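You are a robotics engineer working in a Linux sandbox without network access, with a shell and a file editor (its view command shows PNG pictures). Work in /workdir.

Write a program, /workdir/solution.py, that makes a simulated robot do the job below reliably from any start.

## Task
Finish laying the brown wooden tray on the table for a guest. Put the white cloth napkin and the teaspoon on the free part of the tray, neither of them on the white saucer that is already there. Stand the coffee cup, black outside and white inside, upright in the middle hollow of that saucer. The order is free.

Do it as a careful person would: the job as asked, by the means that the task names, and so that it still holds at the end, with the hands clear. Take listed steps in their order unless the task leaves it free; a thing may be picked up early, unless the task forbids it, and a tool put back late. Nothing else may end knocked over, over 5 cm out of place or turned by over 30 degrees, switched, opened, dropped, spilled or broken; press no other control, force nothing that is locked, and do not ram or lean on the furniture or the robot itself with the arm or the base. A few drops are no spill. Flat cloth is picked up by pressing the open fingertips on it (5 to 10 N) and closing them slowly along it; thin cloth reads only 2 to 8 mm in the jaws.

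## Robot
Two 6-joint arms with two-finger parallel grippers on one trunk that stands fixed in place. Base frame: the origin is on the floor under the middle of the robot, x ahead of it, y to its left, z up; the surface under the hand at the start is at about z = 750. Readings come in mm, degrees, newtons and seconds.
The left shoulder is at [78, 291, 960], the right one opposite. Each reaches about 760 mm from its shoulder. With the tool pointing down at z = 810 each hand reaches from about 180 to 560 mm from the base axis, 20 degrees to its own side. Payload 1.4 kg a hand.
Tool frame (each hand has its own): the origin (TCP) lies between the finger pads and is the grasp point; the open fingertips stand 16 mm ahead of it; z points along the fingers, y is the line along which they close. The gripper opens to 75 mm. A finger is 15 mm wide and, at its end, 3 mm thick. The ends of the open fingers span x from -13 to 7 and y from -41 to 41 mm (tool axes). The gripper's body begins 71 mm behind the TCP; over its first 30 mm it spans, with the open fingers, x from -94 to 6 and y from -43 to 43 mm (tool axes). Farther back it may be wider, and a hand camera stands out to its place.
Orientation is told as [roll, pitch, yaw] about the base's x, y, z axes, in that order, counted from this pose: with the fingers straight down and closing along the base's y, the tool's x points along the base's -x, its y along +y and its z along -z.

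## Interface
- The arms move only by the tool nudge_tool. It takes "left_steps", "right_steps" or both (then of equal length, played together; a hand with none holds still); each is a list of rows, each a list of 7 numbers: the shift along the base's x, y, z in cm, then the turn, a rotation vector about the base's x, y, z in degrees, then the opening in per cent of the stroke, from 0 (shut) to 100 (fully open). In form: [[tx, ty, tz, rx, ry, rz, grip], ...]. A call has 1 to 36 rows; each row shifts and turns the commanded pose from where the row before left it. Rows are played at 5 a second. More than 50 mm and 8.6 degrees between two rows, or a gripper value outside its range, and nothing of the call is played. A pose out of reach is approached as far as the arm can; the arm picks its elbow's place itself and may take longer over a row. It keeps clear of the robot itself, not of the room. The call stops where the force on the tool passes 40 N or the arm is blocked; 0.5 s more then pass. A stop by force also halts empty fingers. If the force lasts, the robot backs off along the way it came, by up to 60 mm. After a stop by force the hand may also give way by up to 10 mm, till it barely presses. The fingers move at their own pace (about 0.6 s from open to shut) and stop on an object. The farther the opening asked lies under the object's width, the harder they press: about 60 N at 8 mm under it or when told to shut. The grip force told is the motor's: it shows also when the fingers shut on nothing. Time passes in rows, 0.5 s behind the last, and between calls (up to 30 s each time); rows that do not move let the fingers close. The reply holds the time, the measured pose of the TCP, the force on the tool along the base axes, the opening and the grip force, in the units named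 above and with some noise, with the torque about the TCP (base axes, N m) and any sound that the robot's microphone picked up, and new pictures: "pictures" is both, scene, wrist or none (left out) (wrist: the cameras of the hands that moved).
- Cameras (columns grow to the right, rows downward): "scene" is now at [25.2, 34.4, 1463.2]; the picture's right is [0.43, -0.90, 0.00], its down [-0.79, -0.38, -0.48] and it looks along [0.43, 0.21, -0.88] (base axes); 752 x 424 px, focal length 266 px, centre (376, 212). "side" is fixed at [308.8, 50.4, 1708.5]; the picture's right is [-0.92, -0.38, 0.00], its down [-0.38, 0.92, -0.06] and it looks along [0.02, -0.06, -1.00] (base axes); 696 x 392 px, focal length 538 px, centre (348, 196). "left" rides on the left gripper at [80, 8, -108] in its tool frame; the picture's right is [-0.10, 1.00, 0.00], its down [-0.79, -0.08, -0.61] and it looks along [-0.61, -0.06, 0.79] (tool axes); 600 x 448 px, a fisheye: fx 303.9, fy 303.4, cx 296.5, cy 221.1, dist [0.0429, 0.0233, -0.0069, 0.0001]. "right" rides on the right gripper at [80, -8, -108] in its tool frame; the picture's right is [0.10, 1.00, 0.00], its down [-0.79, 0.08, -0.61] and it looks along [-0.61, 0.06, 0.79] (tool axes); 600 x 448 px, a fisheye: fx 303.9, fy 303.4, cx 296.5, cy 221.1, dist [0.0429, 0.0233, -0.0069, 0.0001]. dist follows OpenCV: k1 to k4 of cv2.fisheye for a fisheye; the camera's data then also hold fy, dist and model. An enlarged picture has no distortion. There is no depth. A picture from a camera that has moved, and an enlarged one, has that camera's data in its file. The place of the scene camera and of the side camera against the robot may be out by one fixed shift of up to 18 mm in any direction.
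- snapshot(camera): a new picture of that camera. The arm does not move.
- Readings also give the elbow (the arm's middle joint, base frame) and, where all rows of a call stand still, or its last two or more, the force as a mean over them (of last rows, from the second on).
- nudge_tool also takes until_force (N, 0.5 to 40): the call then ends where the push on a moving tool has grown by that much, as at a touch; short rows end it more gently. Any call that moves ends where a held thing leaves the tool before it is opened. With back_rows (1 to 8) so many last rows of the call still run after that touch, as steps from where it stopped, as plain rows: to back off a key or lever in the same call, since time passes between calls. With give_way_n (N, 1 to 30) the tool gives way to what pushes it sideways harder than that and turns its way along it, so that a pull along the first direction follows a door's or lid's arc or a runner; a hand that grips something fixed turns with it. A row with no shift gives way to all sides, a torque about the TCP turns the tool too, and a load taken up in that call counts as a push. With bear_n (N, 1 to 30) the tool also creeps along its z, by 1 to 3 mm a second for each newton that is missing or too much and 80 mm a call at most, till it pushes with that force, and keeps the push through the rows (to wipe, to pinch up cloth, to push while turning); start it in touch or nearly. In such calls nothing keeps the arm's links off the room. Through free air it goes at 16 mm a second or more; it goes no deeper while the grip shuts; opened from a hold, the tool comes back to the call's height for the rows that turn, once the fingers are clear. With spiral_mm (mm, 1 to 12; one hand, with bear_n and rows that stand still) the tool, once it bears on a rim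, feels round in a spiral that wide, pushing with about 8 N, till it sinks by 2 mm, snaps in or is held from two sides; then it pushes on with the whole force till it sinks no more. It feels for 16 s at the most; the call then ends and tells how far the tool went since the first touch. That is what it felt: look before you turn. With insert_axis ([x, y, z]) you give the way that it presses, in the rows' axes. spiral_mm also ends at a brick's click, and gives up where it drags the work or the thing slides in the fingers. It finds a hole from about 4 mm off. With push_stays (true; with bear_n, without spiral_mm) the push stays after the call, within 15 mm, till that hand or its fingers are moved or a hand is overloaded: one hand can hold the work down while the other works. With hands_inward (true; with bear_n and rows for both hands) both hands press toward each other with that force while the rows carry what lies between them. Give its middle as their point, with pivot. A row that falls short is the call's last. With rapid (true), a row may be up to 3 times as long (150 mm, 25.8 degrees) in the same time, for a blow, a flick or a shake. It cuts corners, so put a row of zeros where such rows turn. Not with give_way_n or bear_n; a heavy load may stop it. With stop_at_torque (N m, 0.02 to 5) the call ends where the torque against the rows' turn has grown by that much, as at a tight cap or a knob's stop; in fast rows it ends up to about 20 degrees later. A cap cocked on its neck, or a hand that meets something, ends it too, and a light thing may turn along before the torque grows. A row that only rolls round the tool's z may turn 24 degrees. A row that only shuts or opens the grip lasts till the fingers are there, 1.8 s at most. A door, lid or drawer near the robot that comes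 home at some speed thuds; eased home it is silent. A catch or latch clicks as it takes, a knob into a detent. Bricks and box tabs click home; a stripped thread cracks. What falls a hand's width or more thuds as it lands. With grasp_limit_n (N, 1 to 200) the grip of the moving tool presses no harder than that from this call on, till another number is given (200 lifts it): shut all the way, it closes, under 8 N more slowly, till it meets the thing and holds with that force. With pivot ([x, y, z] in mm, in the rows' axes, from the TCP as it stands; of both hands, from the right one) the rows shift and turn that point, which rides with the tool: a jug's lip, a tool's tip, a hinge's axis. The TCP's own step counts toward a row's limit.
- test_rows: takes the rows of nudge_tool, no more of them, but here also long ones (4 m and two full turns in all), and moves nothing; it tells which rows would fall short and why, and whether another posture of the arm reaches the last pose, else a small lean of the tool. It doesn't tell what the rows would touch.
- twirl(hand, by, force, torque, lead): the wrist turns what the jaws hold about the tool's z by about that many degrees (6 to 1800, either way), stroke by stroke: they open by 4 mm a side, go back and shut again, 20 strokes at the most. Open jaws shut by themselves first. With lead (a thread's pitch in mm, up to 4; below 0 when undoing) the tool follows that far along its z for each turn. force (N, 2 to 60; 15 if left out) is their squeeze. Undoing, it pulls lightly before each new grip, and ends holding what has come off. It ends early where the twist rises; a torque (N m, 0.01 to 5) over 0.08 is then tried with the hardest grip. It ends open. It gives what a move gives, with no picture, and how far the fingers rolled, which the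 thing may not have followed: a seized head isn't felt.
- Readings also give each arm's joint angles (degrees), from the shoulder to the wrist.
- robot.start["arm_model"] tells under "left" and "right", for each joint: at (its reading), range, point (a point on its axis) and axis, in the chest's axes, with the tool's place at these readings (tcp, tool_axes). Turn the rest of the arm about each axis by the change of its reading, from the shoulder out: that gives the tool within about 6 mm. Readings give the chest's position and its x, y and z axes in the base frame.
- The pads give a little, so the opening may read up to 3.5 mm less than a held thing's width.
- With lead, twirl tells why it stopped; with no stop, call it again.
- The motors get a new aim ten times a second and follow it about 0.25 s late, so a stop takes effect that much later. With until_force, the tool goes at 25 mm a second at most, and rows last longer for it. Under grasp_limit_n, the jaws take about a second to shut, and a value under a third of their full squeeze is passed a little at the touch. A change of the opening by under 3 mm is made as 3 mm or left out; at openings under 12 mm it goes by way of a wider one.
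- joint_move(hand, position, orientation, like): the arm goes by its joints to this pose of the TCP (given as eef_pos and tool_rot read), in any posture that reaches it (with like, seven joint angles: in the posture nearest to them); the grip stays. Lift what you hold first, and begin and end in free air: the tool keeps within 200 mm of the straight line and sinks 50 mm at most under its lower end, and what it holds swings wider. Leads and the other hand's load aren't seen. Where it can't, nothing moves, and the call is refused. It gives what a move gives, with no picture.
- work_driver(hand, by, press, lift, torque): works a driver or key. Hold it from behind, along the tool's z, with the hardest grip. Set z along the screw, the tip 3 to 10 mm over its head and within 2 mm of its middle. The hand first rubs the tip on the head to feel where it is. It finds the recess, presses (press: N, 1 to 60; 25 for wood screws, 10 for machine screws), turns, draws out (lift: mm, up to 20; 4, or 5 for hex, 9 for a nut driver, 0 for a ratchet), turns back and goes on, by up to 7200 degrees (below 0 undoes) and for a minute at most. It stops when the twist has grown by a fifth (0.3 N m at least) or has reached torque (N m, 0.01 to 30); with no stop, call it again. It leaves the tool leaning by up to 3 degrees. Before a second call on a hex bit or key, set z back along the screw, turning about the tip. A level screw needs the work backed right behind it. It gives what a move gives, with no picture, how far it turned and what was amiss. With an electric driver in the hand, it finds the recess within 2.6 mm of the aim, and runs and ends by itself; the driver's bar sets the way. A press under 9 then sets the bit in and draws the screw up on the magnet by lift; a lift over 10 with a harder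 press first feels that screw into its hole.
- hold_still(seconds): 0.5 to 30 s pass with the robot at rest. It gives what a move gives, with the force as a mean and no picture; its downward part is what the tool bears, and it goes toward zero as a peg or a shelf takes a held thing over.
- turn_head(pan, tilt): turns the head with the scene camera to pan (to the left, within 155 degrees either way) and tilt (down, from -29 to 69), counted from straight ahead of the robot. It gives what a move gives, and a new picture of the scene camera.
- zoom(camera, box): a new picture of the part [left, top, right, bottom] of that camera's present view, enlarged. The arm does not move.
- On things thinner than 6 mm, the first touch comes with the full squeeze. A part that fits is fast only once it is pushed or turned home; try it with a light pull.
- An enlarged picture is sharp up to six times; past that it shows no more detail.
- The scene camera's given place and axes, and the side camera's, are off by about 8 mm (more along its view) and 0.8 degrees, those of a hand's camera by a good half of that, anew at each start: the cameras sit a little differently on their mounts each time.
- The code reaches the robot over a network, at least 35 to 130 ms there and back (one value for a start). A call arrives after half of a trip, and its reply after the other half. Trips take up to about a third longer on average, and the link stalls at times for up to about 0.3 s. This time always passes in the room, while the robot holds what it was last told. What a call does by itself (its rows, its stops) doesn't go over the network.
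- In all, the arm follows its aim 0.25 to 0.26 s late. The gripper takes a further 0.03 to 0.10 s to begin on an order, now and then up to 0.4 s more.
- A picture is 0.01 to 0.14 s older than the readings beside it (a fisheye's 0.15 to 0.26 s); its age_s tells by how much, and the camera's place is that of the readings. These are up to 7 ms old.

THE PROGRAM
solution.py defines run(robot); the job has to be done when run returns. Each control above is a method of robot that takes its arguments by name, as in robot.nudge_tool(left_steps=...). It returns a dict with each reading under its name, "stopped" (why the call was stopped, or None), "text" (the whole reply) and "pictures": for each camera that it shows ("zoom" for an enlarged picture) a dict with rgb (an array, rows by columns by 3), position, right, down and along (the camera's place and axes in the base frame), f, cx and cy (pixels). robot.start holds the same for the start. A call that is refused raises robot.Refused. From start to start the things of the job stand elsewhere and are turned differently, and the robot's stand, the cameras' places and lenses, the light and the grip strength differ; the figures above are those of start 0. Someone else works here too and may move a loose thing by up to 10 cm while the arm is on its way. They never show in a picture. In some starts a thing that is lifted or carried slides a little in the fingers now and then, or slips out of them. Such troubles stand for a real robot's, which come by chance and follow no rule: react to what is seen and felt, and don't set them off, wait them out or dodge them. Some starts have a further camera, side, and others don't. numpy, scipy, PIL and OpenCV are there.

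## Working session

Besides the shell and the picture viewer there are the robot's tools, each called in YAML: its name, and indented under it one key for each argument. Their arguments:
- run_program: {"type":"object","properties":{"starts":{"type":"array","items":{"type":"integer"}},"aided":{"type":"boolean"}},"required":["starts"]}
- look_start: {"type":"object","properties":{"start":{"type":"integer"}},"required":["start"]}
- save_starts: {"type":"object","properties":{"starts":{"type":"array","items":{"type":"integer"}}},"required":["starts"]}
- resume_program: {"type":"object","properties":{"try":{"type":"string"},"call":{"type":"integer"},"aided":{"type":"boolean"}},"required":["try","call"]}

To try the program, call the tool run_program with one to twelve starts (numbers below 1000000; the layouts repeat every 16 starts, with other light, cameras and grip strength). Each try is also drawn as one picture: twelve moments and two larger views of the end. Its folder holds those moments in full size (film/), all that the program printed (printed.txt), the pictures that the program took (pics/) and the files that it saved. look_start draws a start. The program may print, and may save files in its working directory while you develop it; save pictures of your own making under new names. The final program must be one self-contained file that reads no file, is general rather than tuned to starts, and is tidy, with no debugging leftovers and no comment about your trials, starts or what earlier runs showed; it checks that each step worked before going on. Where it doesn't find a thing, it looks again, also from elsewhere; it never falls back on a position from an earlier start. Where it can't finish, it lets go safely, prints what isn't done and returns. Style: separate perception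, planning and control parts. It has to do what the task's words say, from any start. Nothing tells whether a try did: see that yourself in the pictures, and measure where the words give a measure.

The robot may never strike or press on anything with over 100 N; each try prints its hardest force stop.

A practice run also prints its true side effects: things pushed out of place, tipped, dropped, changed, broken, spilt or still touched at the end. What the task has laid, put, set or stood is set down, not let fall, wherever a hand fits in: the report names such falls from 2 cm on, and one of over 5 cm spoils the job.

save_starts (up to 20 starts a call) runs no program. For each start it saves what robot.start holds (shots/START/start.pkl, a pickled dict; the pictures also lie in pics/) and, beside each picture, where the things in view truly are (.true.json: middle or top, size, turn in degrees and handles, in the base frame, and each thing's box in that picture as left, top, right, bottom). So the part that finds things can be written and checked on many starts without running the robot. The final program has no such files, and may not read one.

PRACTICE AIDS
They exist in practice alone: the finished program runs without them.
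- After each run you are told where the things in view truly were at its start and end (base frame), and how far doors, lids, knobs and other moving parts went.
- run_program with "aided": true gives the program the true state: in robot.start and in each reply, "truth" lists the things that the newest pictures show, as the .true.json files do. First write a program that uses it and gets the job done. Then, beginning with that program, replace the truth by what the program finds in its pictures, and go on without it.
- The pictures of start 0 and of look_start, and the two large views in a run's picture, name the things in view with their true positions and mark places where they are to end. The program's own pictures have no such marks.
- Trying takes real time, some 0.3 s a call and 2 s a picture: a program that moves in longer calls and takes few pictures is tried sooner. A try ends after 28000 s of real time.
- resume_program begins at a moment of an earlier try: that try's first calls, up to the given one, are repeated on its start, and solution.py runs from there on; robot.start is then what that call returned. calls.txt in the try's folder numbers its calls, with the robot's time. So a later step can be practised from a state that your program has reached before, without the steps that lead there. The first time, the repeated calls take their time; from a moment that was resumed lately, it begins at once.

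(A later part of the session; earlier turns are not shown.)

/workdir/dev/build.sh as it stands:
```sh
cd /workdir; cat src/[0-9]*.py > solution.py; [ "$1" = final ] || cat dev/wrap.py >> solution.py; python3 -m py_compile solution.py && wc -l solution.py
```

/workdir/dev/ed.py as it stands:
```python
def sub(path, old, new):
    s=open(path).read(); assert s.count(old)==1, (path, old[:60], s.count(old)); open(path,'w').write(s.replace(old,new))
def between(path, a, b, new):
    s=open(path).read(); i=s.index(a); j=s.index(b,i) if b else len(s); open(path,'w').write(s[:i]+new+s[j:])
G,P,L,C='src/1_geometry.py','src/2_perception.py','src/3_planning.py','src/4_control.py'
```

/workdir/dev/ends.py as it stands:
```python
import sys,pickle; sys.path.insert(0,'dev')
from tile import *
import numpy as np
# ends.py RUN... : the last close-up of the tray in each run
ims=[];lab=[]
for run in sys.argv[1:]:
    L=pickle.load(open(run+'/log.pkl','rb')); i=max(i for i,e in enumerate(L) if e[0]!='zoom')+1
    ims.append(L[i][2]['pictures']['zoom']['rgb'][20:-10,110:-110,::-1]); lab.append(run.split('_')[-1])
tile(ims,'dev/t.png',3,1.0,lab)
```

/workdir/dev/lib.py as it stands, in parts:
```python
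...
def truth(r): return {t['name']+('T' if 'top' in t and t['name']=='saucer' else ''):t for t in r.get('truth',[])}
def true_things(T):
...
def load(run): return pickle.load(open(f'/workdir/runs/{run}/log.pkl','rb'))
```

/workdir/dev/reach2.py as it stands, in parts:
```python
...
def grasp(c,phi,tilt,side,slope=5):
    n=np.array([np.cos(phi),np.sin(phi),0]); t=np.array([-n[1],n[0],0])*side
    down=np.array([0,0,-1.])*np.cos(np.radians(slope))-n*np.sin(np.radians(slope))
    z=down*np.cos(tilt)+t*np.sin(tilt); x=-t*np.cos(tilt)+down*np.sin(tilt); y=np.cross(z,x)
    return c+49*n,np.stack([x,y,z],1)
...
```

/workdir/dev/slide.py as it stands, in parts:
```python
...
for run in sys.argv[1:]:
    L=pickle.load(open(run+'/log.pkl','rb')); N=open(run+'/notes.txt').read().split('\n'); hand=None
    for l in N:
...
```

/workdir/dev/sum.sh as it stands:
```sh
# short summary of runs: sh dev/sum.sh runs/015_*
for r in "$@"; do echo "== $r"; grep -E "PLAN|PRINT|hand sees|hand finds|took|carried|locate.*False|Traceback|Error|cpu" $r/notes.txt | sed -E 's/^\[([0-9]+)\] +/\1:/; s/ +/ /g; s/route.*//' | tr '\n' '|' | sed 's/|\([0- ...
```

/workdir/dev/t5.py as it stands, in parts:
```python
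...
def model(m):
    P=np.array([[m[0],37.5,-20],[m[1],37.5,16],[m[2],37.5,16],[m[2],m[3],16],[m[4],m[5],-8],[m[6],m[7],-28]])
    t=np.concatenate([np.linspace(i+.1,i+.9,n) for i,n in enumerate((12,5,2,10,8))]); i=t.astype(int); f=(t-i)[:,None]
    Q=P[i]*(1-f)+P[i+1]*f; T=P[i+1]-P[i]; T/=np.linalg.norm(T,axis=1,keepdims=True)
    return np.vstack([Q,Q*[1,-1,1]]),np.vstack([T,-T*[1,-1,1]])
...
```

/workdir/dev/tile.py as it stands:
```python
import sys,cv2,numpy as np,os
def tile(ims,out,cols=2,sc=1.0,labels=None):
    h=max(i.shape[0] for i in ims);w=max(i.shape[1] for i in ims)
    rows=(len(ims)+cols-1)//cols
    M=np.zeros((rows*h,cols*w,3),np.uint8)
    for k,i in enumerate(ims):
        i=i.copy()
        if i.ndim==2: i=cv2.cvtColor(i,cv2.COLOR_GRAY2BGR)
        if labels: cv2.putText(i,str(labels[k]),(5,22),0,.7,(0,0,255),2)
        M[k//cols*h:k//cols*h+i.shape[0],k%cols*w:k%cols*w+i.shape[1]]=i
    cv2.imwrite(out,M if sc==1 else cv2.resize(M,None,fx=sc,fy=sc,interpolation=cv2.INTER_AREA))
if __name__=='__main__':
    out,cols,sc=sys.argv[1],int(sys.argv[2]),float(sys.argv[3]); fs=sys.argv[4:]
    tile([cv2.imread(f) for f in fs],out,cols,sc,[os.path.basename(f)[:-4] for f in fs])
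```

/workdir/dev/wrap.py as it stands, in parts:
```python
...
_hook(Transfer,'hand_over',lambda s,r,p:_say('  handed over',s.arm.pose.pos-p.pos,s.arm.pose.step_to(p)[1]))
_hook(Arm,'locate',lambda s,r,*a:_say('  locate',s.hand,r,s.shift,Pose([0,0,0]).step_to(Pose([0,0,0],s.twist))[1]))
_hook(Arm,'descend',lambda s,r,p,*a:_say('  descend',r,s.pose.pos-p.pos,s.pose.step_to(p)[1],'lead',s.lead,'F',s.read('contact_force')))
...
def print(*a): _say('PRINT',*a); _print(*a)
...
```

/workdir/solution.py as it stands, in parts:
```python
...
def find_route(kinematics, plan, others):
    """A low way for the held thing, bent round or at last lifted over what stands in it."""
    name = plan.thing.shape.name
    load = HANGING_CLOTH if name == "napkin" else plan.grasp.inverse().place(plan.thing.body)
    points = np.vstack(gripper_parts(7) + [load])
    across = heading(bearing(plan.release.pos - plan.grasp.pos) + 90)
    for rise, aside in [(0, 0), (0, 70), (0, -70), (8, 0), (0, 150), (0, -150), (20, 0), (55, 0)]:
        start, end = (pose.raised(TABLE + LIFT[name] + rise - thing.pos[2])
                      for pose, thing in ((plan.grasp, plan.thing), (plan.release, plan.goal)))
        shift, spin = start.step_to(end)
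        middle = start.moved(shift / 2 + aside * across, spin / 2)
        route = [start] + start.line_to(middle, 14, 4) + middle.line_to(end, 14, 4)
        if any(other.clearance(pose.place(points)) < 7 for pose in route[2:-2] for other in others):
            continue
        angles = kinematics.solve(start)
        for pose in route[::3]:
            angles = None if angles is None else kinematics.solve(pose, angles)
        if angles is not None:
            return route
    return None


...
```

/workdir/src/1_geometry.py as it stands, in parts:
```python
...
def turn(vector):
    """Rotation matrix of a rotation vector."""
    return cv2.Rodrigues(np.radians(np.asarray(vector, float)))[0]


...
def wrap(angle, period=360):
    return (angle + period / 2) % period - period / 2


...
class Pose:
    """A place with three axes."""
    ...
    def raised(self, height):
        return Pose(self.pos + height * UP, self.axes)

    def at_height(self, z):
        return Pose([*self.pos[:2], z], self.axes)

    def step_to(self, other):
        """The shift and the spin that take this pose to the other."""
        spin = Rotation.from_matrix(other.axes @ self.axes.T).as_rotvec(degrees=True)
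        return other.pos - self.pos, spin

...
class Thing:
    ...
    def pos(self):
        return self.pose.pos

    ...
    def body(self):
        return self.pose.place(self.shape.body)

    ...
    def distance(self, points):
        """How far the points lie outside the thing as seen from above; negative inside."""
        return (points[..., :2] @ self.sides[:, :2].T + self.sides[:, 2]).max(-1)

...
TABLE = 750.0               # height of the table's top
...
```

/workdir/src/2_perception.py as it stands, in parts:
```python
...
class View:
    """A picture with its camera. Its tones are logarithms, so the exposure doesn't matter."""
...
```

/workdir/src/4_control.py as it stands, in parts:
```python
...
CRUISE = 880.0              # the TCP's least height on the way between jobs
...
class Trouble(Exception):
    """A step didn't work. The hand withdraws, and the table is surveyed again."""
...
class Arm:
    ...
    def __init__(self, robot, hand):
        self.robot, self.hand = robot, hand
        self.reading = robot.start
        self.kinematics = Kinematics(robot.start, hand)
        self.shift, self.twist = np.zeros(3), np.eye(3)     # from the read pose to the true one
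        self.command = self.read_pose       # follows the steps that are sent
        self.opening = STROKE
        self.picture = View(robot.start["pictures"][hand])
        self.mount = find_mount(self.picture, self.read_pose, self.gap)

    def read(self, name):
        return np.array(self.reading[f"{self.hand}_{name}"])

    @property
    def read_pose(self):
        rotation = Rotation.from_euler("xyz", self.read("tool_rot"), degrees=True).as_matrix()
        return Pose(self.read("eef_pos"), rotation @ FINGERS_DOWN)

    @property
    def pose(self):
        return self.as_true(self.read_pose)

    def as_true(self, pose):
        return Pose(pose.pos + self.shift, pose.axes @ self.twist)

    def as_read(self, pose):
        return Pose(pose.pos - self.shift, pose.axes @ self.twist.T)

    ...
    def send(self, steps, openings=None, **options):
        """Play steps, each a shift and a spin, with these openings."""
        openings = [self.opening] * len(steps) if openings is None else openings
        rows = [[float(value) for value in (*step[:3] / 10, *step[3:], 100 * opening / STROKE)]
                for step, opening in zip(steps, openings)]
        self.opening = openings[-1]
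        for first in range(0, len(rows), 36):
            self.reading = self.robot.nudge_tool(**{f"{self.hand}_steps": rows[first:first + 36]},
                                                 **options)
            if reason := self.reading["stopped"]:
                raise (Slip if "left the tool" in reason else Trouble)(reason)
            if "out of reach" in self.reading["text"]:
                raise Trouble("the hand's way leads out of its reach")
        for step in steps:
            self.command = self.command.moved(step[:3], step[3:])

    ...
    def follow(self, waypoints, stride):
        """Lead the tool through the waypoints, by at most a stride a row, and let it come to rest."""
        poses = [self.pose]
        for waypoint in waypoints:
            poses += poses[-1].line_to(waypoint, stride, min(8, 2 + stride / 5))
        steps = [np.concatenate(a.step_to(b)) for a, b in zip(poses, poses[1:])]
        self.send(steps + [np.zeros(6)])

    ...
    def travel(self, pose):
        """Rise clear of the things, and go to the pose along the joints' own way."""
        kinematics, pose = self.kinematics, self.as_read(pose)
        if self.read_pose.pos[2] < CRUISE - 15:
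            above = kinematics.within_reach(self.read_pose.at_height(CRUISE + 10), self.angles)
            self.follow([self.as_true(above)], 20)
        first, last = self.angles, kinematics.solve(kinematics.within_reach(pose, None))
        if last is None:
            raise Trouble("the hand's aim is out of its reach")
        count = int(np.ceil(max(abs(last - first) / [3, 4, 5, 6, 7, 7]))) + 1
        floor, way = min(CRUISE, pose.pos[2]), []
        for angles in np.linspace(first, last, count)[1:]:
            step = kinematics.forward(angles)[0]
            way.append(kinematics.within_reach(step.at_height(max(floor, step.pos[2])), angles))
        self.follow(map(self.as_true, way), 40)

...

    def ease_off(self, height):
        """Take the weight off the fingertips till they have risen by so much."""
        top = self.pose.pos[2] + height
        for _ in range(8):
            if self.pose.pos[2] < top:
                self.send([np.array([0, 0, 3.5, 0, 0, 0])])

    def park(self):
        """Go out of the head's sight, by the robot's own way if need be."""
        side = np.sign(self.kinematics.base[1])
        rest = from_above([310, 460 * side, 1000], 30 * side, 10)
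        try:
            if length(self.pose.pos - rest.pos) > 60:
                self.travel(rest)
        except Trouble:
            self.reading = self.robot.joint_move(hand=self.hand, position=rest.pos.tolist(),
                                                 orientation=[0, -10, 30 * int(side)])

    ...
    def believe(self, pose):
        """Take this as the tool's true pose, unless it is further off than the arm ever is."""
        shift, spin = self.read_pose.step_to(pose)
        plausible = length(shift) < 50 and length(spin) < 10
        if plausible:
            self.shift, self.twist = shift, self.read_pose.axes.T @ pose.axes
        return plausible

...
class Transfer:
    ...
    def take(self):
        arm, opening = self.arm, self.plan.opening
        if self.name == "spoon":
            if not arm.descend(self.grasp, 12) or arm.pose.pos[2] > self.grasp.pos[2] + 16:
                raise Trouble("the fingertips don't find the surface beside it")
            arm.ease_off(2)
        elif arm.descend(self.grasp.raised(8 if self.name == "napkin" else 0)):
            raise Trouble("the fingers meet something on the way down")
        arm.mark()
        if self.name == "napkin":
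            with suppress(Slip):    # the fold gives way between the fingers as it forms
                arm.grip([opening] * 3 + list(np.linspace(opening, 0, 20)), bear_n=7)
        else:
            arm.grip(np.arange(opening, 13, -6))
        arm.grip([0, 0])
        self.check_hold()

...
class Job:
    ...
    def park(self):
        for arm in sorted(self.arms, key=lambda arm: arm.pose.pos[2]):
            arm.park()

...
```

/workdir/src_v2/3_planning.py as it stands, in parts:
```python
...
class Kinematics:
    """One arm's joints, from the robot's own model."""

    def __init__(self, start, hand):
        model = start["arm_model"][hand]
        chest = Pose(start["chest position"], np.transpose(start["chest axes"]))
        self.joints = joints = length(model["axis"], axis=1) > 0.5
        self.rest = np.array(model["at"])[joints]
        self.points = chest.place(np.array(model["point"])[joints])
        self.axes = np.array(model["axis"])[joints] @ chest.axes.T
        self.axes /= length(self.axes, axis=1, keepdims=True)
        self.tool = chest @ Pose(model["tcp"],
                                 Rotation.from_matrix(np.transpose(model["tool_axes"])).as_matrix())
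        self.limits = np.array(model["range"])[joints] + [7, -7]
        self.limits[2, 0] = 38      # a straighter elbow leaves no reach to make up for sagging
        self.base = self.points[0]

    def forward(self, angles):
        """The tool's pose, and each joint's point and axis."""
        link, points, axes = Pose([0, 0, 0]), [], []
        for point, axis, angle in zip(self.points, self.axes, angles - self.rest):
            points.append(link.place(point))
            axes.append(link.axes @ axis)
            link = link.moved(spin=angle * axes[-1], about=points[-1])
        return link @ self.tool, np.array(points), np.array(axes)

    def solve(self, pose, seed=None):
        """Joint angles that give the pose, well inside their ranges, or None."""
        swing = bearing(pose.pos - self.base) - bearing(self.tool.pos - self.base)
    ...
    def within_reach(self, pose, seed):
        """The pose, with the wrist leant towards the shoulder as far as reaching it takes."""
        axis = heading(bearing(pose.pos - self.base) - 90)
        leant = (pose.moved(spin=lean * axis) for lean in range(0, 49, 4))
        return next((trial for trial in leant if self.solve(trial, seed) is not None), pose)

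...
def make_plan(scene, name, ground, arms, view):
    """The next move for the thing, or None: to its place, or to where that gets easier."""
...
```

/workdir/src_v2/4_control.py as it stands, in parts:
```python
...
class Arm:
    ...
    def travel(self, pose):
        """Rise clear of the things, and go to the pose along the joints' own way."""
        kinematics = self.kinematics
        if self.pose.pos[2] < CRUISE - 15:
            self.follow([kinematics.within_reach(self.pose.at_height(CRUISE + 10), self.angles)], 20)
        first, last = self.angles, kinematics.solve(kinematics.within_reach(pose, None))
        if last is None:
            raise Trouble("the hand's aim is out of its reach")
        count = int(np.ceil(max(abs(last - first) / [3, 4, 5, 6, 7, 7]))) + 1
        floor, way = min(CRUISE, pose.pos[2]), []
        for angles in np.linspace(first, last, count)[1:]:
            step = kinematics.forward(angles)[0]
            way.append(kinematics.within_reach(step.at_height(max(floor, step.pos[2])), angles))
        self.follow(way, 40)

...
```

```bash
cd /workdir && python3 - <<'EOF'
exec(open('dev/ed.py').read())
sub(L,'''    """One arm's joints, from the robot's own model."""
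''','''    """One arm's joints, from the robot's own model and the error last found in it."""
''')
sub(L,'''        self.base = self.points[0]

''','''        self.base = self.points[0]
        self.shift, self.twist = np.zeros(3), np.eye(3)

    def corrected(self, pose):
        """The tool's true pose when it is read to be at this one."""
        return Pose(pose.pos + self.shift, pose.axes @ self.twist)

    def narrow(self):
        """From now on keep further from the joints' ends, most of all from a straight elbow."""
        self.limits += [2, -2]
        self.limits[2, 0] += 4

''')
sub(L,"return link @ self.tool, np.array(points), np.array(axes)","return self.corrected(link @ self.tool), points + self.shift, np.array(axes)")
sub(C,'''        self.shift, self.twist = np.zeros(3), np.eye(3)     # from the read pose to the true one
''','')
between(C,'        return self.as_true(self.read_pose)','    @property\n    def gap','''        return self.kinematics.corrected(self.read_pose)

''')
between(C,'        kinematics, pose = self.kinematics, self.as_read(pose)','        first, last = self.angles','''        kinematics = self.kinematics
        if self.pose.pos[2] < CRUISE - 15:
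            above = self.pose.at_height(CRUISE + 10)
            self.follow([kinematics.within_reach(above, self.angles)], 20)
''')
sub(C,'self.follow(map(self.as_true, way), 40)','self.follow(way, 40)')
sub(C,'''            self.shift, self.twist = shift, self.read_pose.axes.T @ pose.axes
''','''            self.kinematics.shift = shift
            self.kinematics.twist = self.read_pose.axes.T @ pose.axes
''')
sub(C,'''                raise Trouble("the hand's way leads out''','''                self.kinematics.narrow()
                raise Trouble("the hand's way leads out''')
between(C,'    def ease_off(','    def park(','')
sub(C,'            arm.ease_off(2)\n','')
sub('dev/wrap.py',"r,s.shift,Pose([0,0,0]).step_to(Pose([0,0,0],s.twist))[1]","r,s.kinematics.shift,Pose([0,0,0]).step_to(Pose([0,0,0],s.kinematics.twist))[1]")
EOF
sh dev/build.sh; cat > dev/p4.py <<'EOF'
exec(open('dev/lib.py').read())
# plans for the cup under a known arm error and narrowed limits
for run in sys.argv[1:]:
    L=load(run); s=L[0][2]; T={}
    for n,k,r in L[:16]: T.update(truth(r))
    sc=true_things(T); ground=[t.body[t.body[:,2]<TABLE+6] for t in sc.values()]
    view=View([r for n,k,r in L if n=='turn_head'][0]['pictures']['scene'])
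    arms={h:Kinematics(s,h) for h in('left','right')}; o=[]
    for k in range(5):
        if k==1:
            for a in arms.values(): a.shift=np.array([-16,9.5,2.6]); a.twist=turn([-2.3,-2.9,2.1])
        if k>1:
            for a in arms.values(): a.narrow()
        p=make_plan(sc,'cup',ground,arms,view)
        o.append(p and f"{p.hand[0]} c{p.cost:.0f} l{p.grasp.tilt:.0f} {'relay' if sc['saucer'].distance(p.goal.pos)>0 else ''} q{arms[p.hand].solve(p.grasp.raised(46))[2]:.0f}/{arms[p.hand].solve(p.route[-1])[2]:.0f}")
    print(run,o)
EOF
export OMP_NUM_THREADS=1; time python3 dev/p4.py 018_start{29,17,25,30,31}
```

```text
1581 solution.py
018_start29 ['l c46 l35  q51/61', 'l c55 l35  q49/54', 'l c55 l35  q49/54', 'l c61 l43  q68/63', 'l c61 l43  q68/63']
018_start17 ['l c48 l43 relay q47/108', 'l c66 l50 relay q42/107', 'l c69 l56 relay q57/113', 'l c69 l56 relay q57/113', 'l c69 l56 relay q57/113']Traceback (most recent call last):
  File "/workdir/dev/p4.py", line 15, in <module>
    o.append(p and f"{p.hand[0]} c{p.cost:.0f} l{p.grasp.tilt:.0f} {'relay' if sc['saucer'].distance(p.goal.pos)>0 else ''} q{arms[p.hand].solve(p.grasp.raised(46))[2]:.0f}/{arms[p.hand].solve(p.route[-1])[2]:.0f}")
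                                                                                                                                                                              ~~~~~~~~~~~~~~~~~~~~~~~~~~~~~~~^^^
TypeError: 'NoneType' object is not subscriptable

real	0m39.541s
user	0m39.059s
sys	0m0.420s
```

```bash
cd /workdir && python3 - <<'EOF'
s=open('dev/p4.py').read()
s=s.replace("q{arms[p.hand].solve(p.grasp.raised(46))[2]:.0f}/{arms[p.hand].solve(p.route[-1])[2]:.0f}","q{q(arms[p.hand],p.grasp.raised(46))}/{q(arms[p.hand],p.route[-1])}").replace("for run in","def q(a,p):\n    r=a.solve(p); return None if r is None else round(r[2])\nfor run in")
open('dev/p4.py','w').write(s)
EOF
export OMP_NUM_THREADS=1; time python3 dev/p4.py 018_start{25,30,31,16,26}
```

```text
018_start25 ['l c64 l43  q62/52', 'l c79 l43  q57/None', 'l c85 l50  q62/52', 'l c85 l50  q62/52', 'l c90 l50  q62/56']
018_start30 ['r c57 l43  q44/66', 'r c71 l50  q48/68', 'r c71 l50  q48/68', 'r c79 l56  q59/65', 'r c79 l56  q59/65']
018_start31 ['l c54 l43  q57/52', 'l c64 l43  q57/42', 'l c64 l43  q57/None', 'l c68 l43  q69/None', 'l c75 l50  q71/60']
018_start16 ['l c37 l25  q84/51', 'l c44 l35  q89/61', 'l c44 l35  q89/61', 'l c44 l35  q89/61', 'l c44 l35  q89/61']
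018_start26 ['l c55 l43  q107/60', 'l c65 l43  q98/42', 'l c65 l43  q98/None', 'l c68 l43  q104/None', 'l c76 l50  q107/60']
real	0m54.499s
user	0m54.241s
sys	0m0.248s
```

```bash
cd /workdir && python3 - <<'EOF'
exec(open('dev/ed.py').read())
sub(L,"for pose in route[::3]:","for pose in route[::3] + route[-1:]:")
EOF
cat > dev/force.py <<'EOF'

# dev only: exercise give_up once for each thing
_done=set()
def _force(name):
    old=getattr(Transfer,name)
    def new(s):
        if s.name not in _done:
            _done.add(s.name); raise Trouble('test of putting back')
        return old(s)
    setattr(Transfer,name,new)
_force('seat_cup'); _force('put_down')
EOF
sh dev/build.sh; cat dev/force.py >> solution.py
```

```text
1581 solution.py
```

run_program:
  starts: [29,41]
  aided: true

```text
start 29: the program ran to its end; ended at 444 s after 252 calls; force stops 0; side effects: none; picture: runs/019_start29/film.png
truly, at the start (base frame, mm): cloth napkin middle [322.0, 22.0, 752.0], its own corners [[330.0, 100.0, 751.0], [316.0, 94.0, 753.0], [322.0, 92.0, 753.0], [325.0, 94.0, 755.0]], 28% lying open; tray top [483.0, -61.0, 754.0], turned -134.0 degrees; teaspoon middle [403.0, 134.0, 757.0], turned -45.0 degrees; coffee cup middle [605.0, 291.0, 784.0], turned 125.0 degrees; saucer top [540.0, -30.0, 761.0], turned -135.0 degrees; wooden tray middle [483.0, -61.0, 757.0], turned -134.0 degrees; saucer middle [540.0, -30.0, 765.0], turned -135.0 degrees
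truly, at the end (base frame, mm): cloth napkin middle [447.0, -134.0, 759.0], its own corners [[439.0, -79.0, 760.0], [438.0, -66.0, 768.0], [443.0, -67.0, 771.0], [448.0, -65.0, 775.0]], 25% lying open; tray top [483.0, -61.0, 754.0], turned -134.0 degrees; teaspoon middle [391.0, -52.0, 761.0], turned -136.0 degrees; coffee cup middle [534.0, -16.0, 796.0], turned 109.0 degrees; saucer top [540.0, -30.0, 761.0], turned -135.0 degrees
The napkin: test of putting back. Looking again.
The spoon: test of putting back. Looking again.
The cup: test of putting back. Looking again.
The tray is laid.

start 41: the program ran to its end; ended at 425 s after 262 calls; force stops 0; side effects: none; picture: runs/019_start41/film.png
truly, at the start (base frame, mm): cloth napkin middle [393.0, 22.0, 752.0], its own corners [[401.0, 100.0, 751.0], [387.0, 94.0, 753.0], [392.0, 92.0, 753.0], [396.0, 94.0, 755.0]], 28% lying open; tray top [554.0, -61.0, 754.0], turned -134.0 degrees; teaspoon middle [443.0, 140.0, 757.0], turned -21.0 degrees; coffee cup middle [645.0, 294.0, 784.0], turned 95.0 degrees; saucer top [611.0, -30.0, 761.0], turned -135.0 degrees; wooden tray middle [554.0, -61.0, 757.0], turned -134.0 degrees; saucer middle [611.0, -30.0, 765.0], turned -135.0 degrees
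truly, at the end (base frame, mm): cloth napkin middle [504.0, -142.0, 760.0], its own corners [[508.0, -68.0, 756.0], [491.0, -76.0, 757.0], [494.0, -76.0, 757.0], [498.0, -74.0, 758.0]], 25% lying open; tray top [552.0, -60.0, 754.0], turned -135.0 degrees; teaspoon middle [462.0, -53.0, 761.0], turned 42.0 degrees; coffee cup middle [624.0, -24.0, 796.0], turned 24.0 degrees; saucer top [610.0, -30.0, 761.0], turned -135.0 degrees
The napkin: test of putting back. Looking again.
The spoon: test of putting back. Looking again.
The cup: test of putting back. Looking again.
The tray is laid.
```

```bash
cd /workdir && python3 dev/ends.py runs/019_* runs/018_start{31,16,25,30,17,26,43}; sh dev/sum.sh runs/019_* | cut -c1-330
```

```text
== runs/019_start29
14:PLAN napkin right cost 6 open 75 tilt 0/0 |18:hand sees [0. 0. 0.] 0.0 sc 0.98|26:took gap 3.9 F 19.5|31:carried gap 3.9|41:PRINT The napkin: test of putting back. Looking again.
48:PLAN napkin right cost 4 open 75 tilt 0/0 |52:hand sees [0. 0. 0.] 0.0 sc 0.97|58:took gap 4.6 F 51.7|63:carried gap 4.4
81:PLAN spoon left cost 19 open 34 tilt 0/0 |85:hand sees [1.1 0. 0. ] -0.5 sc 0.91|93:took gap 5.5 F 52.0|98:carried gap 5.3|106:PRINT The spoon: test of putting back. Looking again.
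113:PLAN spoon left cost 19 open 34 tilt 0/0 |118:hand sees [-0.2 0.8 0. ] -0.5 sc 0.87|126:took gap 5.3 F 51.9|131:carried gap 5.3
148:PLAN cup left cost 45 open 42 tilt 35/35 |153:hand finds cup [ 3.5 -0.1 -4.5] tilt 0.5 sc 0.97|164:took gap 6.0 F 51.9|173:carried gap 6.0|185:PRINT The cup: test of putting back. Looking again.
192:PLAN cup left cost 48 open 42 tilt 35/35 |198:hand finds cup [-2. 0.4 3.1] tilt 1.0 sc 0.98|208:took gap 6.4 F 52.1|218:carried gap 6.4|253:PRINT The tray is laid.|253:cpu 37|
[243]   track rel [-1.2  1.9  0.4] tilt 0.1 sc 0.84/0.99 guess [-2.1  1.2 -1.7] TRUE rel [-1.3  1.3] tilt 1 z 0.5
5
== runs/019_start41
14:PLAN napkin right cost 6 open 75 tilt 0/0 |19:hand sees [2.5 0. 0. ] 0.0 sc 0.95|27:took gap 6.1 F 30.4|31:carried gap 4.2|41:PRINT The napkin: test of putting back. Looking again.
48:PLAN napkin right cost 6 open 75 tilt 0/0 |52:hand sees [0. 0. 0.] -1.7 sc 0.97|63:took gap 3.8 F 51.7|67:carried gap 3.8
91:PLAN spoon left cost 28 open 34 tilt 0/10 |96:hand sees [ 1.1 -0.2 0. ] 0.0 sc 0.93|104:took gap 5.8 F 51.5|108:carried gap 5.4|117:PRINT The spoon: test of putting back. Looking again.
124:PLAN spoon left cost 29 open 34 tilt 0/10 |129:hand sees [-2.5 0.8 0. ] 0.0 sc 0.84|141:took gap 5.4 F 52.2|145:carried gap 5.4
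167:PLAN cup left cost 66 open 42 tilt 43/43 |172:hand finds cup [ 1.1 2.2 -1.1] tilt 0.3 sc 0.96|180:took gap 7.0 F 51.6|192:carried gap 7.0|203:PRINT The cup: test of putting back. Looking again.
210:PLAN cup left cost 63 open 42 tilt 43/43 |215:hand finds cup [1.3 0.7 1.1] tilt 0.4 sc 0.94|222:took gap 7.7 F 52.3|232:carried gap 7.4|263:PRINT The tray is laid.|263:cpu 35|
[253]   track rel [ 0.6 -0.6  0.7] tilt 0.3 sc 0.70/0.99 guess [ 0.7  0.1 -0.5] TRUE rel [0.8 0.1] tilt 1 z 1.0
4
```

View /workdir/dev/t.png

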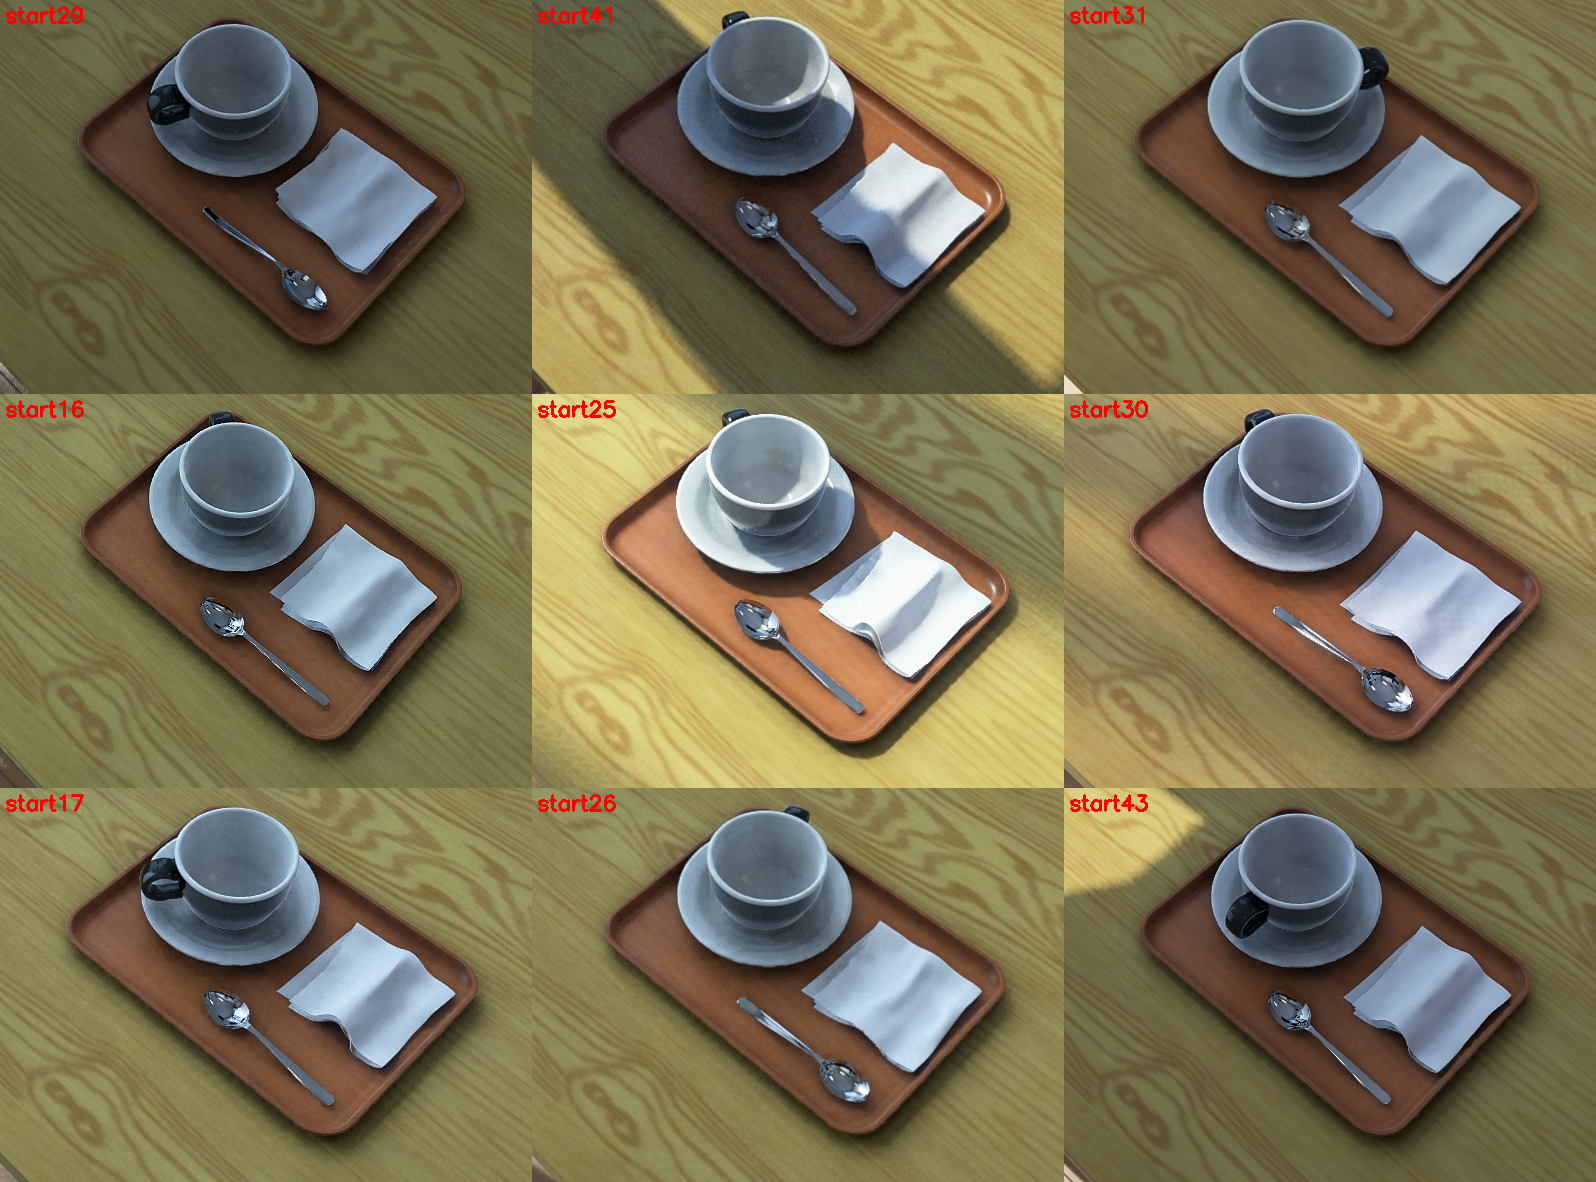

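```bash
cd /workdir && sh dev/build.sh; cat > dev/judge.py <<'EOF'
# judge.py RUN... : end state from the truth in an aided dev log
import sys,pickle,numpy as np
for run in sys.argv[1:]:
    L=pickle.load(open(run+'/log.pkl','rb')); T={}; F={}
    for n,k,r in L:
        for t in r.get('truth',[]) or []:
            key=t['name']+('T' if 'top' in t and t['name']=='saucer' else ''); T[key]=t; F.setdefault(key,t)
    c=T['coffee cup']; a=np.radians(c['yaw']); off=np.array(c['centre'][:2])-14.5*np.array([np.cos(a),np.sin(a)])-T['saucerT']['top'][:2]
    mv=lambda k:np.linalg.norm(np.subtract(T[k]['top'],F[k]['top']))
    pr=[l.split('PRINT ')[1][:46] for l in open(run+'/notes.txt') if 'PRINT' in l and 'is laid' not in l]
    print(run[5:],f"calls {len(L)} cup off {np.linalg.norm(off):.1f} z {c['centre'][2]:.0f} tilt {c['tilt']} spoon z {T['teaspoon']['centre'][2]:.0f} tray mv {mv('tray'):.0f} saucer mv {mv('saucerT'):.0f}",pr)
EOF
```

```text
1581 solution.py
```

run_program:
  starts: [18,19,20,21,22,23,24,28,32,33,45,46]
  aided: true

```text
start 18: the program ran to its end; ended at 213 s after 132 calls; force stops 0; side effects: none; picture: runs/020_start18/film.png
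truly, at the start (base frame, mm): cloth napkin middle [322.0, -49.0, 752.0], its own corners [[330.0, 29.0, 751.0], [316.0, 23.0, 753.0], [322.0, 21.0, 753.0], [325.0, 24.0, 755.0]], 28% lying open; tray top [483.0, -132.0, 754.0], turned -134.0 degrees; teaspoon middle [372.0, 83.0, 757.0], turned 132.0 degrees; coffee cup middle [586.0, 173.0, 784.0], turned 84.0 degrees; saucer top [540.0, -101.0, 761.0], turned -135.0 degrees; wooden tray middle [483.0, -132.0, 757.0], turned -134.0 degrees; saucer middle [540.0, -101.0, 765.0], turned -135.0 degrees
truly, at the end (base frame, mm): cloth napkin middle [445.0, -210.0, 758.0], its own corners [[454.0, -131.0, 755.0], [437.0, -140.0, 757.0], [442.0, -140.0, 758.0], [444.0, -139.0, 762.0]], 27% lying open; tray top [483.0, -132.0, 754.0], turned -134.0 degrees; teaspoon middle [388.0, -125.0, 761.0], turned -135.0 degrees; coffee cup middle [537.0, -86.0, 796.0], turned 100.0 degrees; saucer top [541.0, -101.0, 761.0], turned -135.0 degrees; wooden tray middle [483.0, -132.0, 757.0], turned -134.0 degrees
The tray is laid.

start 19: the program ran to its end; ended at 246 s after 159 calls; force stops 0; side effects: none; picture: runs/020_start19/film.png
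truly, at the start (base frame, mm): cloth napkin middle [357.0, -84.0, 752.0], its own corners [[366.0, -6.0, 751.0], [351.0, -12.0, 753.0], [357.0, -14.0, 753.0], [361.0, -12.0, 755.0]], 28% lying open; tray top [518.0, -167.0, 754.0], turned -134.0 degrees; teaspoon middle [307.0, -4.0, 757.0], turned -128.0 degrees; coffee cup middle [532.0, 114.0, 784.0], turned 35.0 degrees; saucer top [576.0, -136.0, 761.0], turned -135.0 degrees; wooden tray middle [518.0, -167.0, 757.0], turned -134.0 degrees; saucer middle [576.0, -136.0, 765.0], turned -135.0 degrees
truly, at the end (base frame, mm): cloth napkin middle [478.0, -251.0, 760.0], its own corners [[486.0, -174.0, 755.0], [470.0, -181.0, 757.0], [468.0, -187.0, 757.0], [471.0, -185.0, 759.0]], 26% lying open; tray top [519.0, -167.0, 754.0], turned -134.0 degrees; teaspoon middle [428.0, -158.0, 761.0], turned -135.0 degrees; coffee cup middle [587.0, -127.0, 796.0], turned 38.0 degrees; saucer top [576.0, -136.0, 761.0], turned -135.0 degrees; wooden tray middle [519.0, -167.0, 757.0], turned -134.0 degrees
The tray is laid.

start 20: the program ran to its end; ended at 214 s after 134 calls; force stops 0; side effects: none; picture: runs/020_start20/film.png
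truly, at the start (base frame, mm): cloth napkin middle [393.0, 22.0, 752.0], its own corners [[401.0, 100.0, 751.0], [387.0, 94.0, 753.0], [392.0, 92.0, 753.0], [396.0, 94.0, 755.0]], 28% lying open; tray top [554.0, -61.0, 754.0], turned -134.0 degrees; teaspoon middle [462.0, 201.0, 757.0], turned -156.0 degrees; coffee cup middle [666.0, 335.0, 784.0], turned -12.0 degrees; saucer top [611.0, -30.0, 761.0], turned -135.0 degrees; wooden tray middle [554.0, -61.0, 757.0], turned -134.0 degrees; saucer middle [611.0, -30.0, 765.0], turned -135.0 degrees
truly, at the end (base frame, mm): cloth napkin middle [512.0, -141.0, 758.0], its own corners [[523.0, -63.0, 755.0], [507.0, -70.0, 757.0], [511.0, -72.0, 758.0], [514.0, -70.0, 760.0]], 27% lying open; tray top [554.0, -61.0, 754.0], turned -134.0 degrees; teaspoon middle [462.0, -52.0, 761.0], turned -134.0 degrees; coffee cup middle [622.0, -36.0, 796.0], turned -27.0 degrees; saucer top [611.0, -30.0, 761.0], turned -135.0 degrees
The tray is laid.

start 21: the program ran to its end; ended at 295 s after 181 calls; force stops 0; side effects: none; picture: runs/020_start21/film.png
truly, at the start (base frame, mm): cloth napkin middle [322.0, 22.0, 752.0], its own corners [[330.0, 100.0, 751.0], [316.0, 94.0, 753.0], [322.0, 92.0, 753.0], [325.0, 94.0, 755.0]], 28% lying open; tray top [483.0, -61.0, 754.0], turned -134.0 degrees; teaspoon middle [403.0, 134.0, 757.0], turned -45.0 degrees; coffee cup middle [652.0, 164.0, 784.0], turned -28.0 degrees; saucer top [540.0, -30.0, 761.0], turned -135.0 degrees; wooden tray middle [483.0, -61.0, 757.0], turned -134.0 degrees; saucer middle [540.0, -30.0, 765.0], turned -135.0 degrees
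truly, at the end (base frame, mm): cloth napkin middle [447.0, -135.0, 758.0], its own corners [[518.0, -131.0, 755.0], [515.0, -122.0, 756.0], [515.0, -132.0, 756.0], [516.0, -138.0, 757.0]], 26% lying open; tray top [483.0, -61.0, 754.0], turned -134.0 degrees; teaspoon middle [392.0, -53.0, 761.0], turned -131.0 degrees; coffee cup middle [547.0, -42.0, 796.0], turned -53.0 degrees; saucer top [541.0, -30.0, 761.0], turned -135.0 degrees
The spoon: the hand doesn't see it where the head did. Looking again.
The spoon: stopped in row 9 (left hand): the held thing left the tool; the commanded pose is now the measured one. Looking again.
The tray is laid.

start 22: the program ran to its end; ended at 237 s after 155 calls; force stops 0; side effects: none; picture: runs/020_start22/film.png
truly, at the start (base frame, mm): cloth napkin middle [357.0, -14.0, 752.0], its own corners [[366.0, 65.0, 751.0], [351.0, 58.0, 753.0], [357.0, 57.0, 753.0], [361.0, 59.0, 755.0]], 28% lying open; tray top [518.0, -96.0, 754.0], turned -134.0 degrees; teaspoon middle [395.0, 110.0, 757.0], turned -33.0 degrees; coffee cup middle [662.0, 158.0, 784.0], turned 67.0 degrees; saucer top [576.0, -66.0, 761.0], turned -135.0 degrees; wooden tray middle [518.0, -96.0, 757.0], turned -134.0 degrees; saucer middle [576.0, -66.0, 765.0], turned -135.0 degrees
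truly, at the end (base frame, mm): cloth napkin middle [474.0, -180.0, 759.0], its own corners [[483.0, -103.0, 757.0], [466.0, -110.0, 757.0], [468.0, -113.0, 757.0], [462.0, -115.0, 758.0]], 26% lying open; tray top [518.0, -96.0, 754.0], turned -134.0 degrees; teaspoon middle [422.0, -89.0, 761.0], turned 45.0 degrees; coffee cup middle [588.0, -65.0, 796.0], turned 4.0 degrees; saucer top [576.0, -66.0, 761.0], turned -135.0 degrees
The cup: the hand doesn't see it where the head did. Looking again.
The tray is laid.

start 23: the program ran to its end; ended at 279 s after 170 calls; force stops 0; side effects: none; picture: runs/020_start23/film.png
truly, at the start (base frame, mm): cloth napkin middle [357.0, -14.0, 752.0], its own corners [[366.0, 65.0, 751.0], [351.0, 58.0, 753.0], [357.0, 57.0, 753.0], [361.0, 59.0, 755.0]], 28% lying open; tray top [518.0, -96.0, 754.0], turned -134.0 degrees; teaspoon middle [393.0, 78.0, 757.0], turned 129.0 degrees; coffee cup middle [584.0, 265.0, 784.0], turned -127.0 degrees; saucer top [576.0, -65.0, 761.0], turned -135.0 degrees; wooden tray middle [518.0, -96.0, 757.0], turned -134.0 degrees; saucer middle [576.0, -65.0, 765.0], turned -135.0 degrees
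truly, at the end (base frame, mm): cloth napkin middle [480.0, -174.0, 757.0], its own corners [[488.0, -95.0, 755.0], [471.0, -103.0, 757.0], [477.0, -103.0, 758.0], [479.0, -102.0, 762.0]], 27% lying open; tray top [518.0, -96.0, 754.0], turned -134.0 degrees; teaspoon middle [425.0, -93.0, 761.0], turned 45.0 degrees; coffee cup middle [566.0, -77.0, 796.0], turned -129.0 degrees; saucer top [576.0, -65.0, 761.0], turned -135.0 degrees
The spoon: the hand doesn't see it where the head did. Looking again.
The spoon: stopped in row 5 (left hand): the held thing left the tool; the commanded pose is now the measured one. Looking again.
The tray is laid.

start 24: the program ran to its end; ended at 225 s after 138 calls; force stops 0; side effects: none; picture: runs/020_start24/film.png
truly, at the start (base frame, mm): cloth napkin middle [393.0, 22.0, 752.0], its own corners [[401.0, 100.0, 751.0], [387.0, 94.0, 753.0], [392.0, 92.0, 753.0], [396.0, 94.0, 755.0]], 28% lying open; tray top [554.0, -61.0, 754.0], turned -134.0 degrees; teaspoon middle [443.0, 137.0, 757.0], turned -45.0 degrees; coffee cup middle [652.0, 218.0, 784.0], turned 131.0 degrees; saucer top [611.0, -30.0, 761.0], turned -135.0 degrees; wooden tray middle [554.0, -61.0, 757.0], turned -134.0 degrees; saucer middle [611.0, -30.0, 765.0], turned -135.0 degrees
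truly, at the end (base frame, mm): cloth napkin middle [511.0, -141.0, 758.0], its own corners [[521.0, -62.0, 755.0], [504.0, -70.0, 757.0], [508.0, -72.0, 757.0], [512.0, -70.0, 761.0]], 27% lying open; tray top [553.0, -60.0, 754.0], turned -134.0 degrees; teaspoon middle [460.0, -50.0, 761.0], turned -132.0 degrees; coffee cup middle [600.0, -18.0, 796.0], turned 127.0 degrees; saucer top [611.0, -30.0, 761.0], turned -135.0 degrees
The tray is laid.

start 28: the program ran to its end; ended at 227 s after 149 calls; force stops 0; side effects: none; picture: runs/020_start28/film.png
truly, at the start (base frame, mm): cloth napkin middle [357.0, -14.0, 752.0], its own corners [[366.0, 65.0, 751.0], [351.0, 58.0, 753.0], [357.0, 57.0, 753.0], [361.0, 59.0, 755.0]], 28% lying open; tray top [518.0, -96.0, 754.0], turned -134.0 degrees; teaspoon middle [454.0, 219.0, 757.0], turned -138.0 degrees; coffee cup middle [627.0, 277.0, 784.0], turned 117.0 degrees; saucer top [576.0, -66.0, 761.0], turned -135.0 degrees; wooden tray middle [518.0, -96.0, 757.0], turned -134.0 degrees; saucer middle [576.0, -66.0, 765.0], turned -135.0 degrees
truly, at the end (base frame, mm): cloth napkin middle [477.0, -178.0, 760.0], its own corners [[484.0, -101.0, 755.0], [467.0, -109.0, 757.0], [470.0, -112.0, 758.0], [468.0, -113.0, 758.0]], 26% lying open; tray top [518.0, -96.0, 754.0], turned -134.0 degrees; teaspoon middle [426.0, -88.0, 761.0], turned -134.0 degrees; coffee cup middle [567.0, -56.0, 796.0], turned 128.0 degrees; saucer top [576.0, -66.0, 761.0], turned -135.0 degrees
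The tray is laid.

start 32: the program ran to its end; ended at 249 s after 151 calls; force stops 0; side effects: none; picture: runs/020_start32/film.png
truly, at the start (base frame, mm): cloth napkin middle [287.0, -14.0, 752.0], its own corners [[295.0, 65.0, 751.0], [281.0, 58.0, 753.0], [286.0, 57.0, 753.0], [290.0, 59.0, 755.0]], 28% lying open; tray top [448.0, -96.0, 754.0], turned -134.0 degrees; teaspoon middle [278.0, 87.0, 757.0], turned 39.0 degrees; coffee cup middle [544.0, 245.0, 784.0], turned 5.0 degrees; saucer top [505.0, -65.0, 761.0], turned -135.0 degrees; wooden tray middle [448.0, -96.0, 757.0], turned -134.0 degrees; saucer middle [505.0, -65.0, 765.0], turned -135.0 degrees
truly, at the end (base frame, mm): cloth napkin middle [406.0, -174.0, 760.0], its own corners [[419.0, -98.0, 755.0], [401.0, -104.0, 757.0], [399.0, -110.0, 757.0], [404.0, -108.0, 758.0]], 26% lying open; tray top [446.0, -96.0, 754.0], turned -135.0 degrees; teaspoon middle [358.0, -89.0, 761.0], turned 45.0 degrees; coffee cup middle [516.0, -62.0, 796.0], turned 9.0 degrees; saucer top [504.0, -66.0, 761.0], turned -135.0 degrees
The tray is laid.

start 33: the program ran to its end; ended at 273 s after 174 calls; force stops 0; side effects: none; picture: runs/020_start33/film.png
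truly, at the start (base frame, mm): cloth napkin middle [393.0, -49.0, 752.0], its own corners [[401.0, 30.0, 751.0], [387.0, 23.0, 753.0], [392.0, 21.0, 753.0], [396.0, 24.0, 755.0]], 28% lying open; tray top [554.0, -131.0, 754.0], turned -134.0 degrees; teaspoon middle [444.0, 85.0, 757.0], turned 111.0 degrees; coffee cup middle [690.0, 153.0, 784.0], turned 97.0 degrees; saucer top [611.0, -101.0, 761.0], turned -135.0 degrees; wooden tray middle [554.0, -131.0, 757.0], turned -134.0 degrees; saucer middle [611.0, -101.0, 765.0], turned -135.0 degrees
truly, at the end (base frame, mm): cloth napkin middle [512.0, -219.0, 759.0], its own corners [[518.0, -141.0, 756.0], [502.0, -149.0, 757.0], [505.0, -152.0, 758.0], [508.0, -149.0, 759.0]], 26% lying open; tray top [552.0, -137.0, 754.0], turned -133.0 degrees; teaspoon middle [461.0, -130.0, 761.0], turned 46.0 degrees; coffee cup middle [604.0, -92.0, 796.0], turned 101.0 degrees; saucer top [609.0, -105.0, 761.0], turned -134.0 degrees
The cup: stopped in row 10 (left hand): the held thing left the tool; the commanded pose is now the measured one. Looking again.
The tray is laid.

start 45: the program ran to its end; ended at 228 s after 145 calls; force stops 0; side effects: none; picture: runs/020_start45/film.png
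truly, at the start (base frame, mm): cloth napkin middle [322.0, 22.0, 752.0], its own corners [[330.0, 100.0, 751.0], [316.0, 94.0, 753.0], [322.0, 92.0, 753.0], [325.0, 94.0, 755.0]], 28% lying open; tray top [483.0, -61.0, 754.0], turned -134.0 degrees; teaspoon middle [403.0, 134.0, 757.0], turned -45.0 degrees; coffee cup middle [605.0, 291.0, 784.0], turned 125.0 degrees; saucer top [540.0, -30.0, 761.0], turned -135.0 degrees; wooden tray middle [483.0, -61.0, 757.0], turned -134.0 degrees; saucer middle [540.0, -30.0, 765.0], turned -135.0 degrees
truly, at the end (base frame, mm): cloth napkin middle [434.0, -144.0, 760.0], its own corners [[440.0, -68.0, 755.0], [423.0, -76.0, 757.0], [425.0, -79.0, 757.0], [429.0, -76.0, 759.0]], 25% lying open; tray top [481.0, -60.0, 754.0], turned -135.0 degrees; teaspoon middle [390.0, -49.0, 761.0], turned -136.0 degrees; coffee cup middle [532.0, -16.0, 796.0], turned 114.0 degrees; saucer top [539.0, -30.0, 761.0], turned -136.0 degrees
The tray is laid.

start 46: the program ran to its end; ended at 332 s after 183 calls; force stops 0; side effects: none; picture: runs/020_start46/film.png
truly, at the start (base frame, mm): cloth napkin middle [393.0, -49.0, 752.0], its own corners [[401.0, 29.0, 751.0], [387.0, 23.0, 753.0], [392.0, 21.0, 753.0], [396.0, 24.0, 755.0]], 28% lying open; tray top [554.0, -132.0, 754.0], turned -134.0 degrees; teaspoon middle [474.0, 64.0, 757.0], turned -45.0 degrees; coffee cup middle [555.0, 154.0, 784.0], turned 31.0 degrees; saucer top [611.0, -101.0, 761.0], turned -135.0 degrees; wooden tray middle [554.0, -132.0, 757.0], turned -134.0 degrees; saucer middle [611.0, -101.0, 765.0], turned -135.0 degrees
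truly, at the end (base frame, mm): cloth napkin middle [509.0, -209.0, 758.0], its own corners [[516.0, -131.0, 755.0], [498.0, -140.0, 757.0], [502.0, -140.0, 758.0], [506.0, -138.0, 761.0]], 27% lying open; tray top [551.0, -130.0, 754.0], turned -135.0 degrees; teaspoon middle [456.0, -114.0, 761.0], turned -128.0 degrees; coffee cup middle [616.0, -89.0, 796.0], turned 50.0 degrees; saucer top [609.0, -100.0, 761.0], turned -136.0 degrees
The tray is laid.
```

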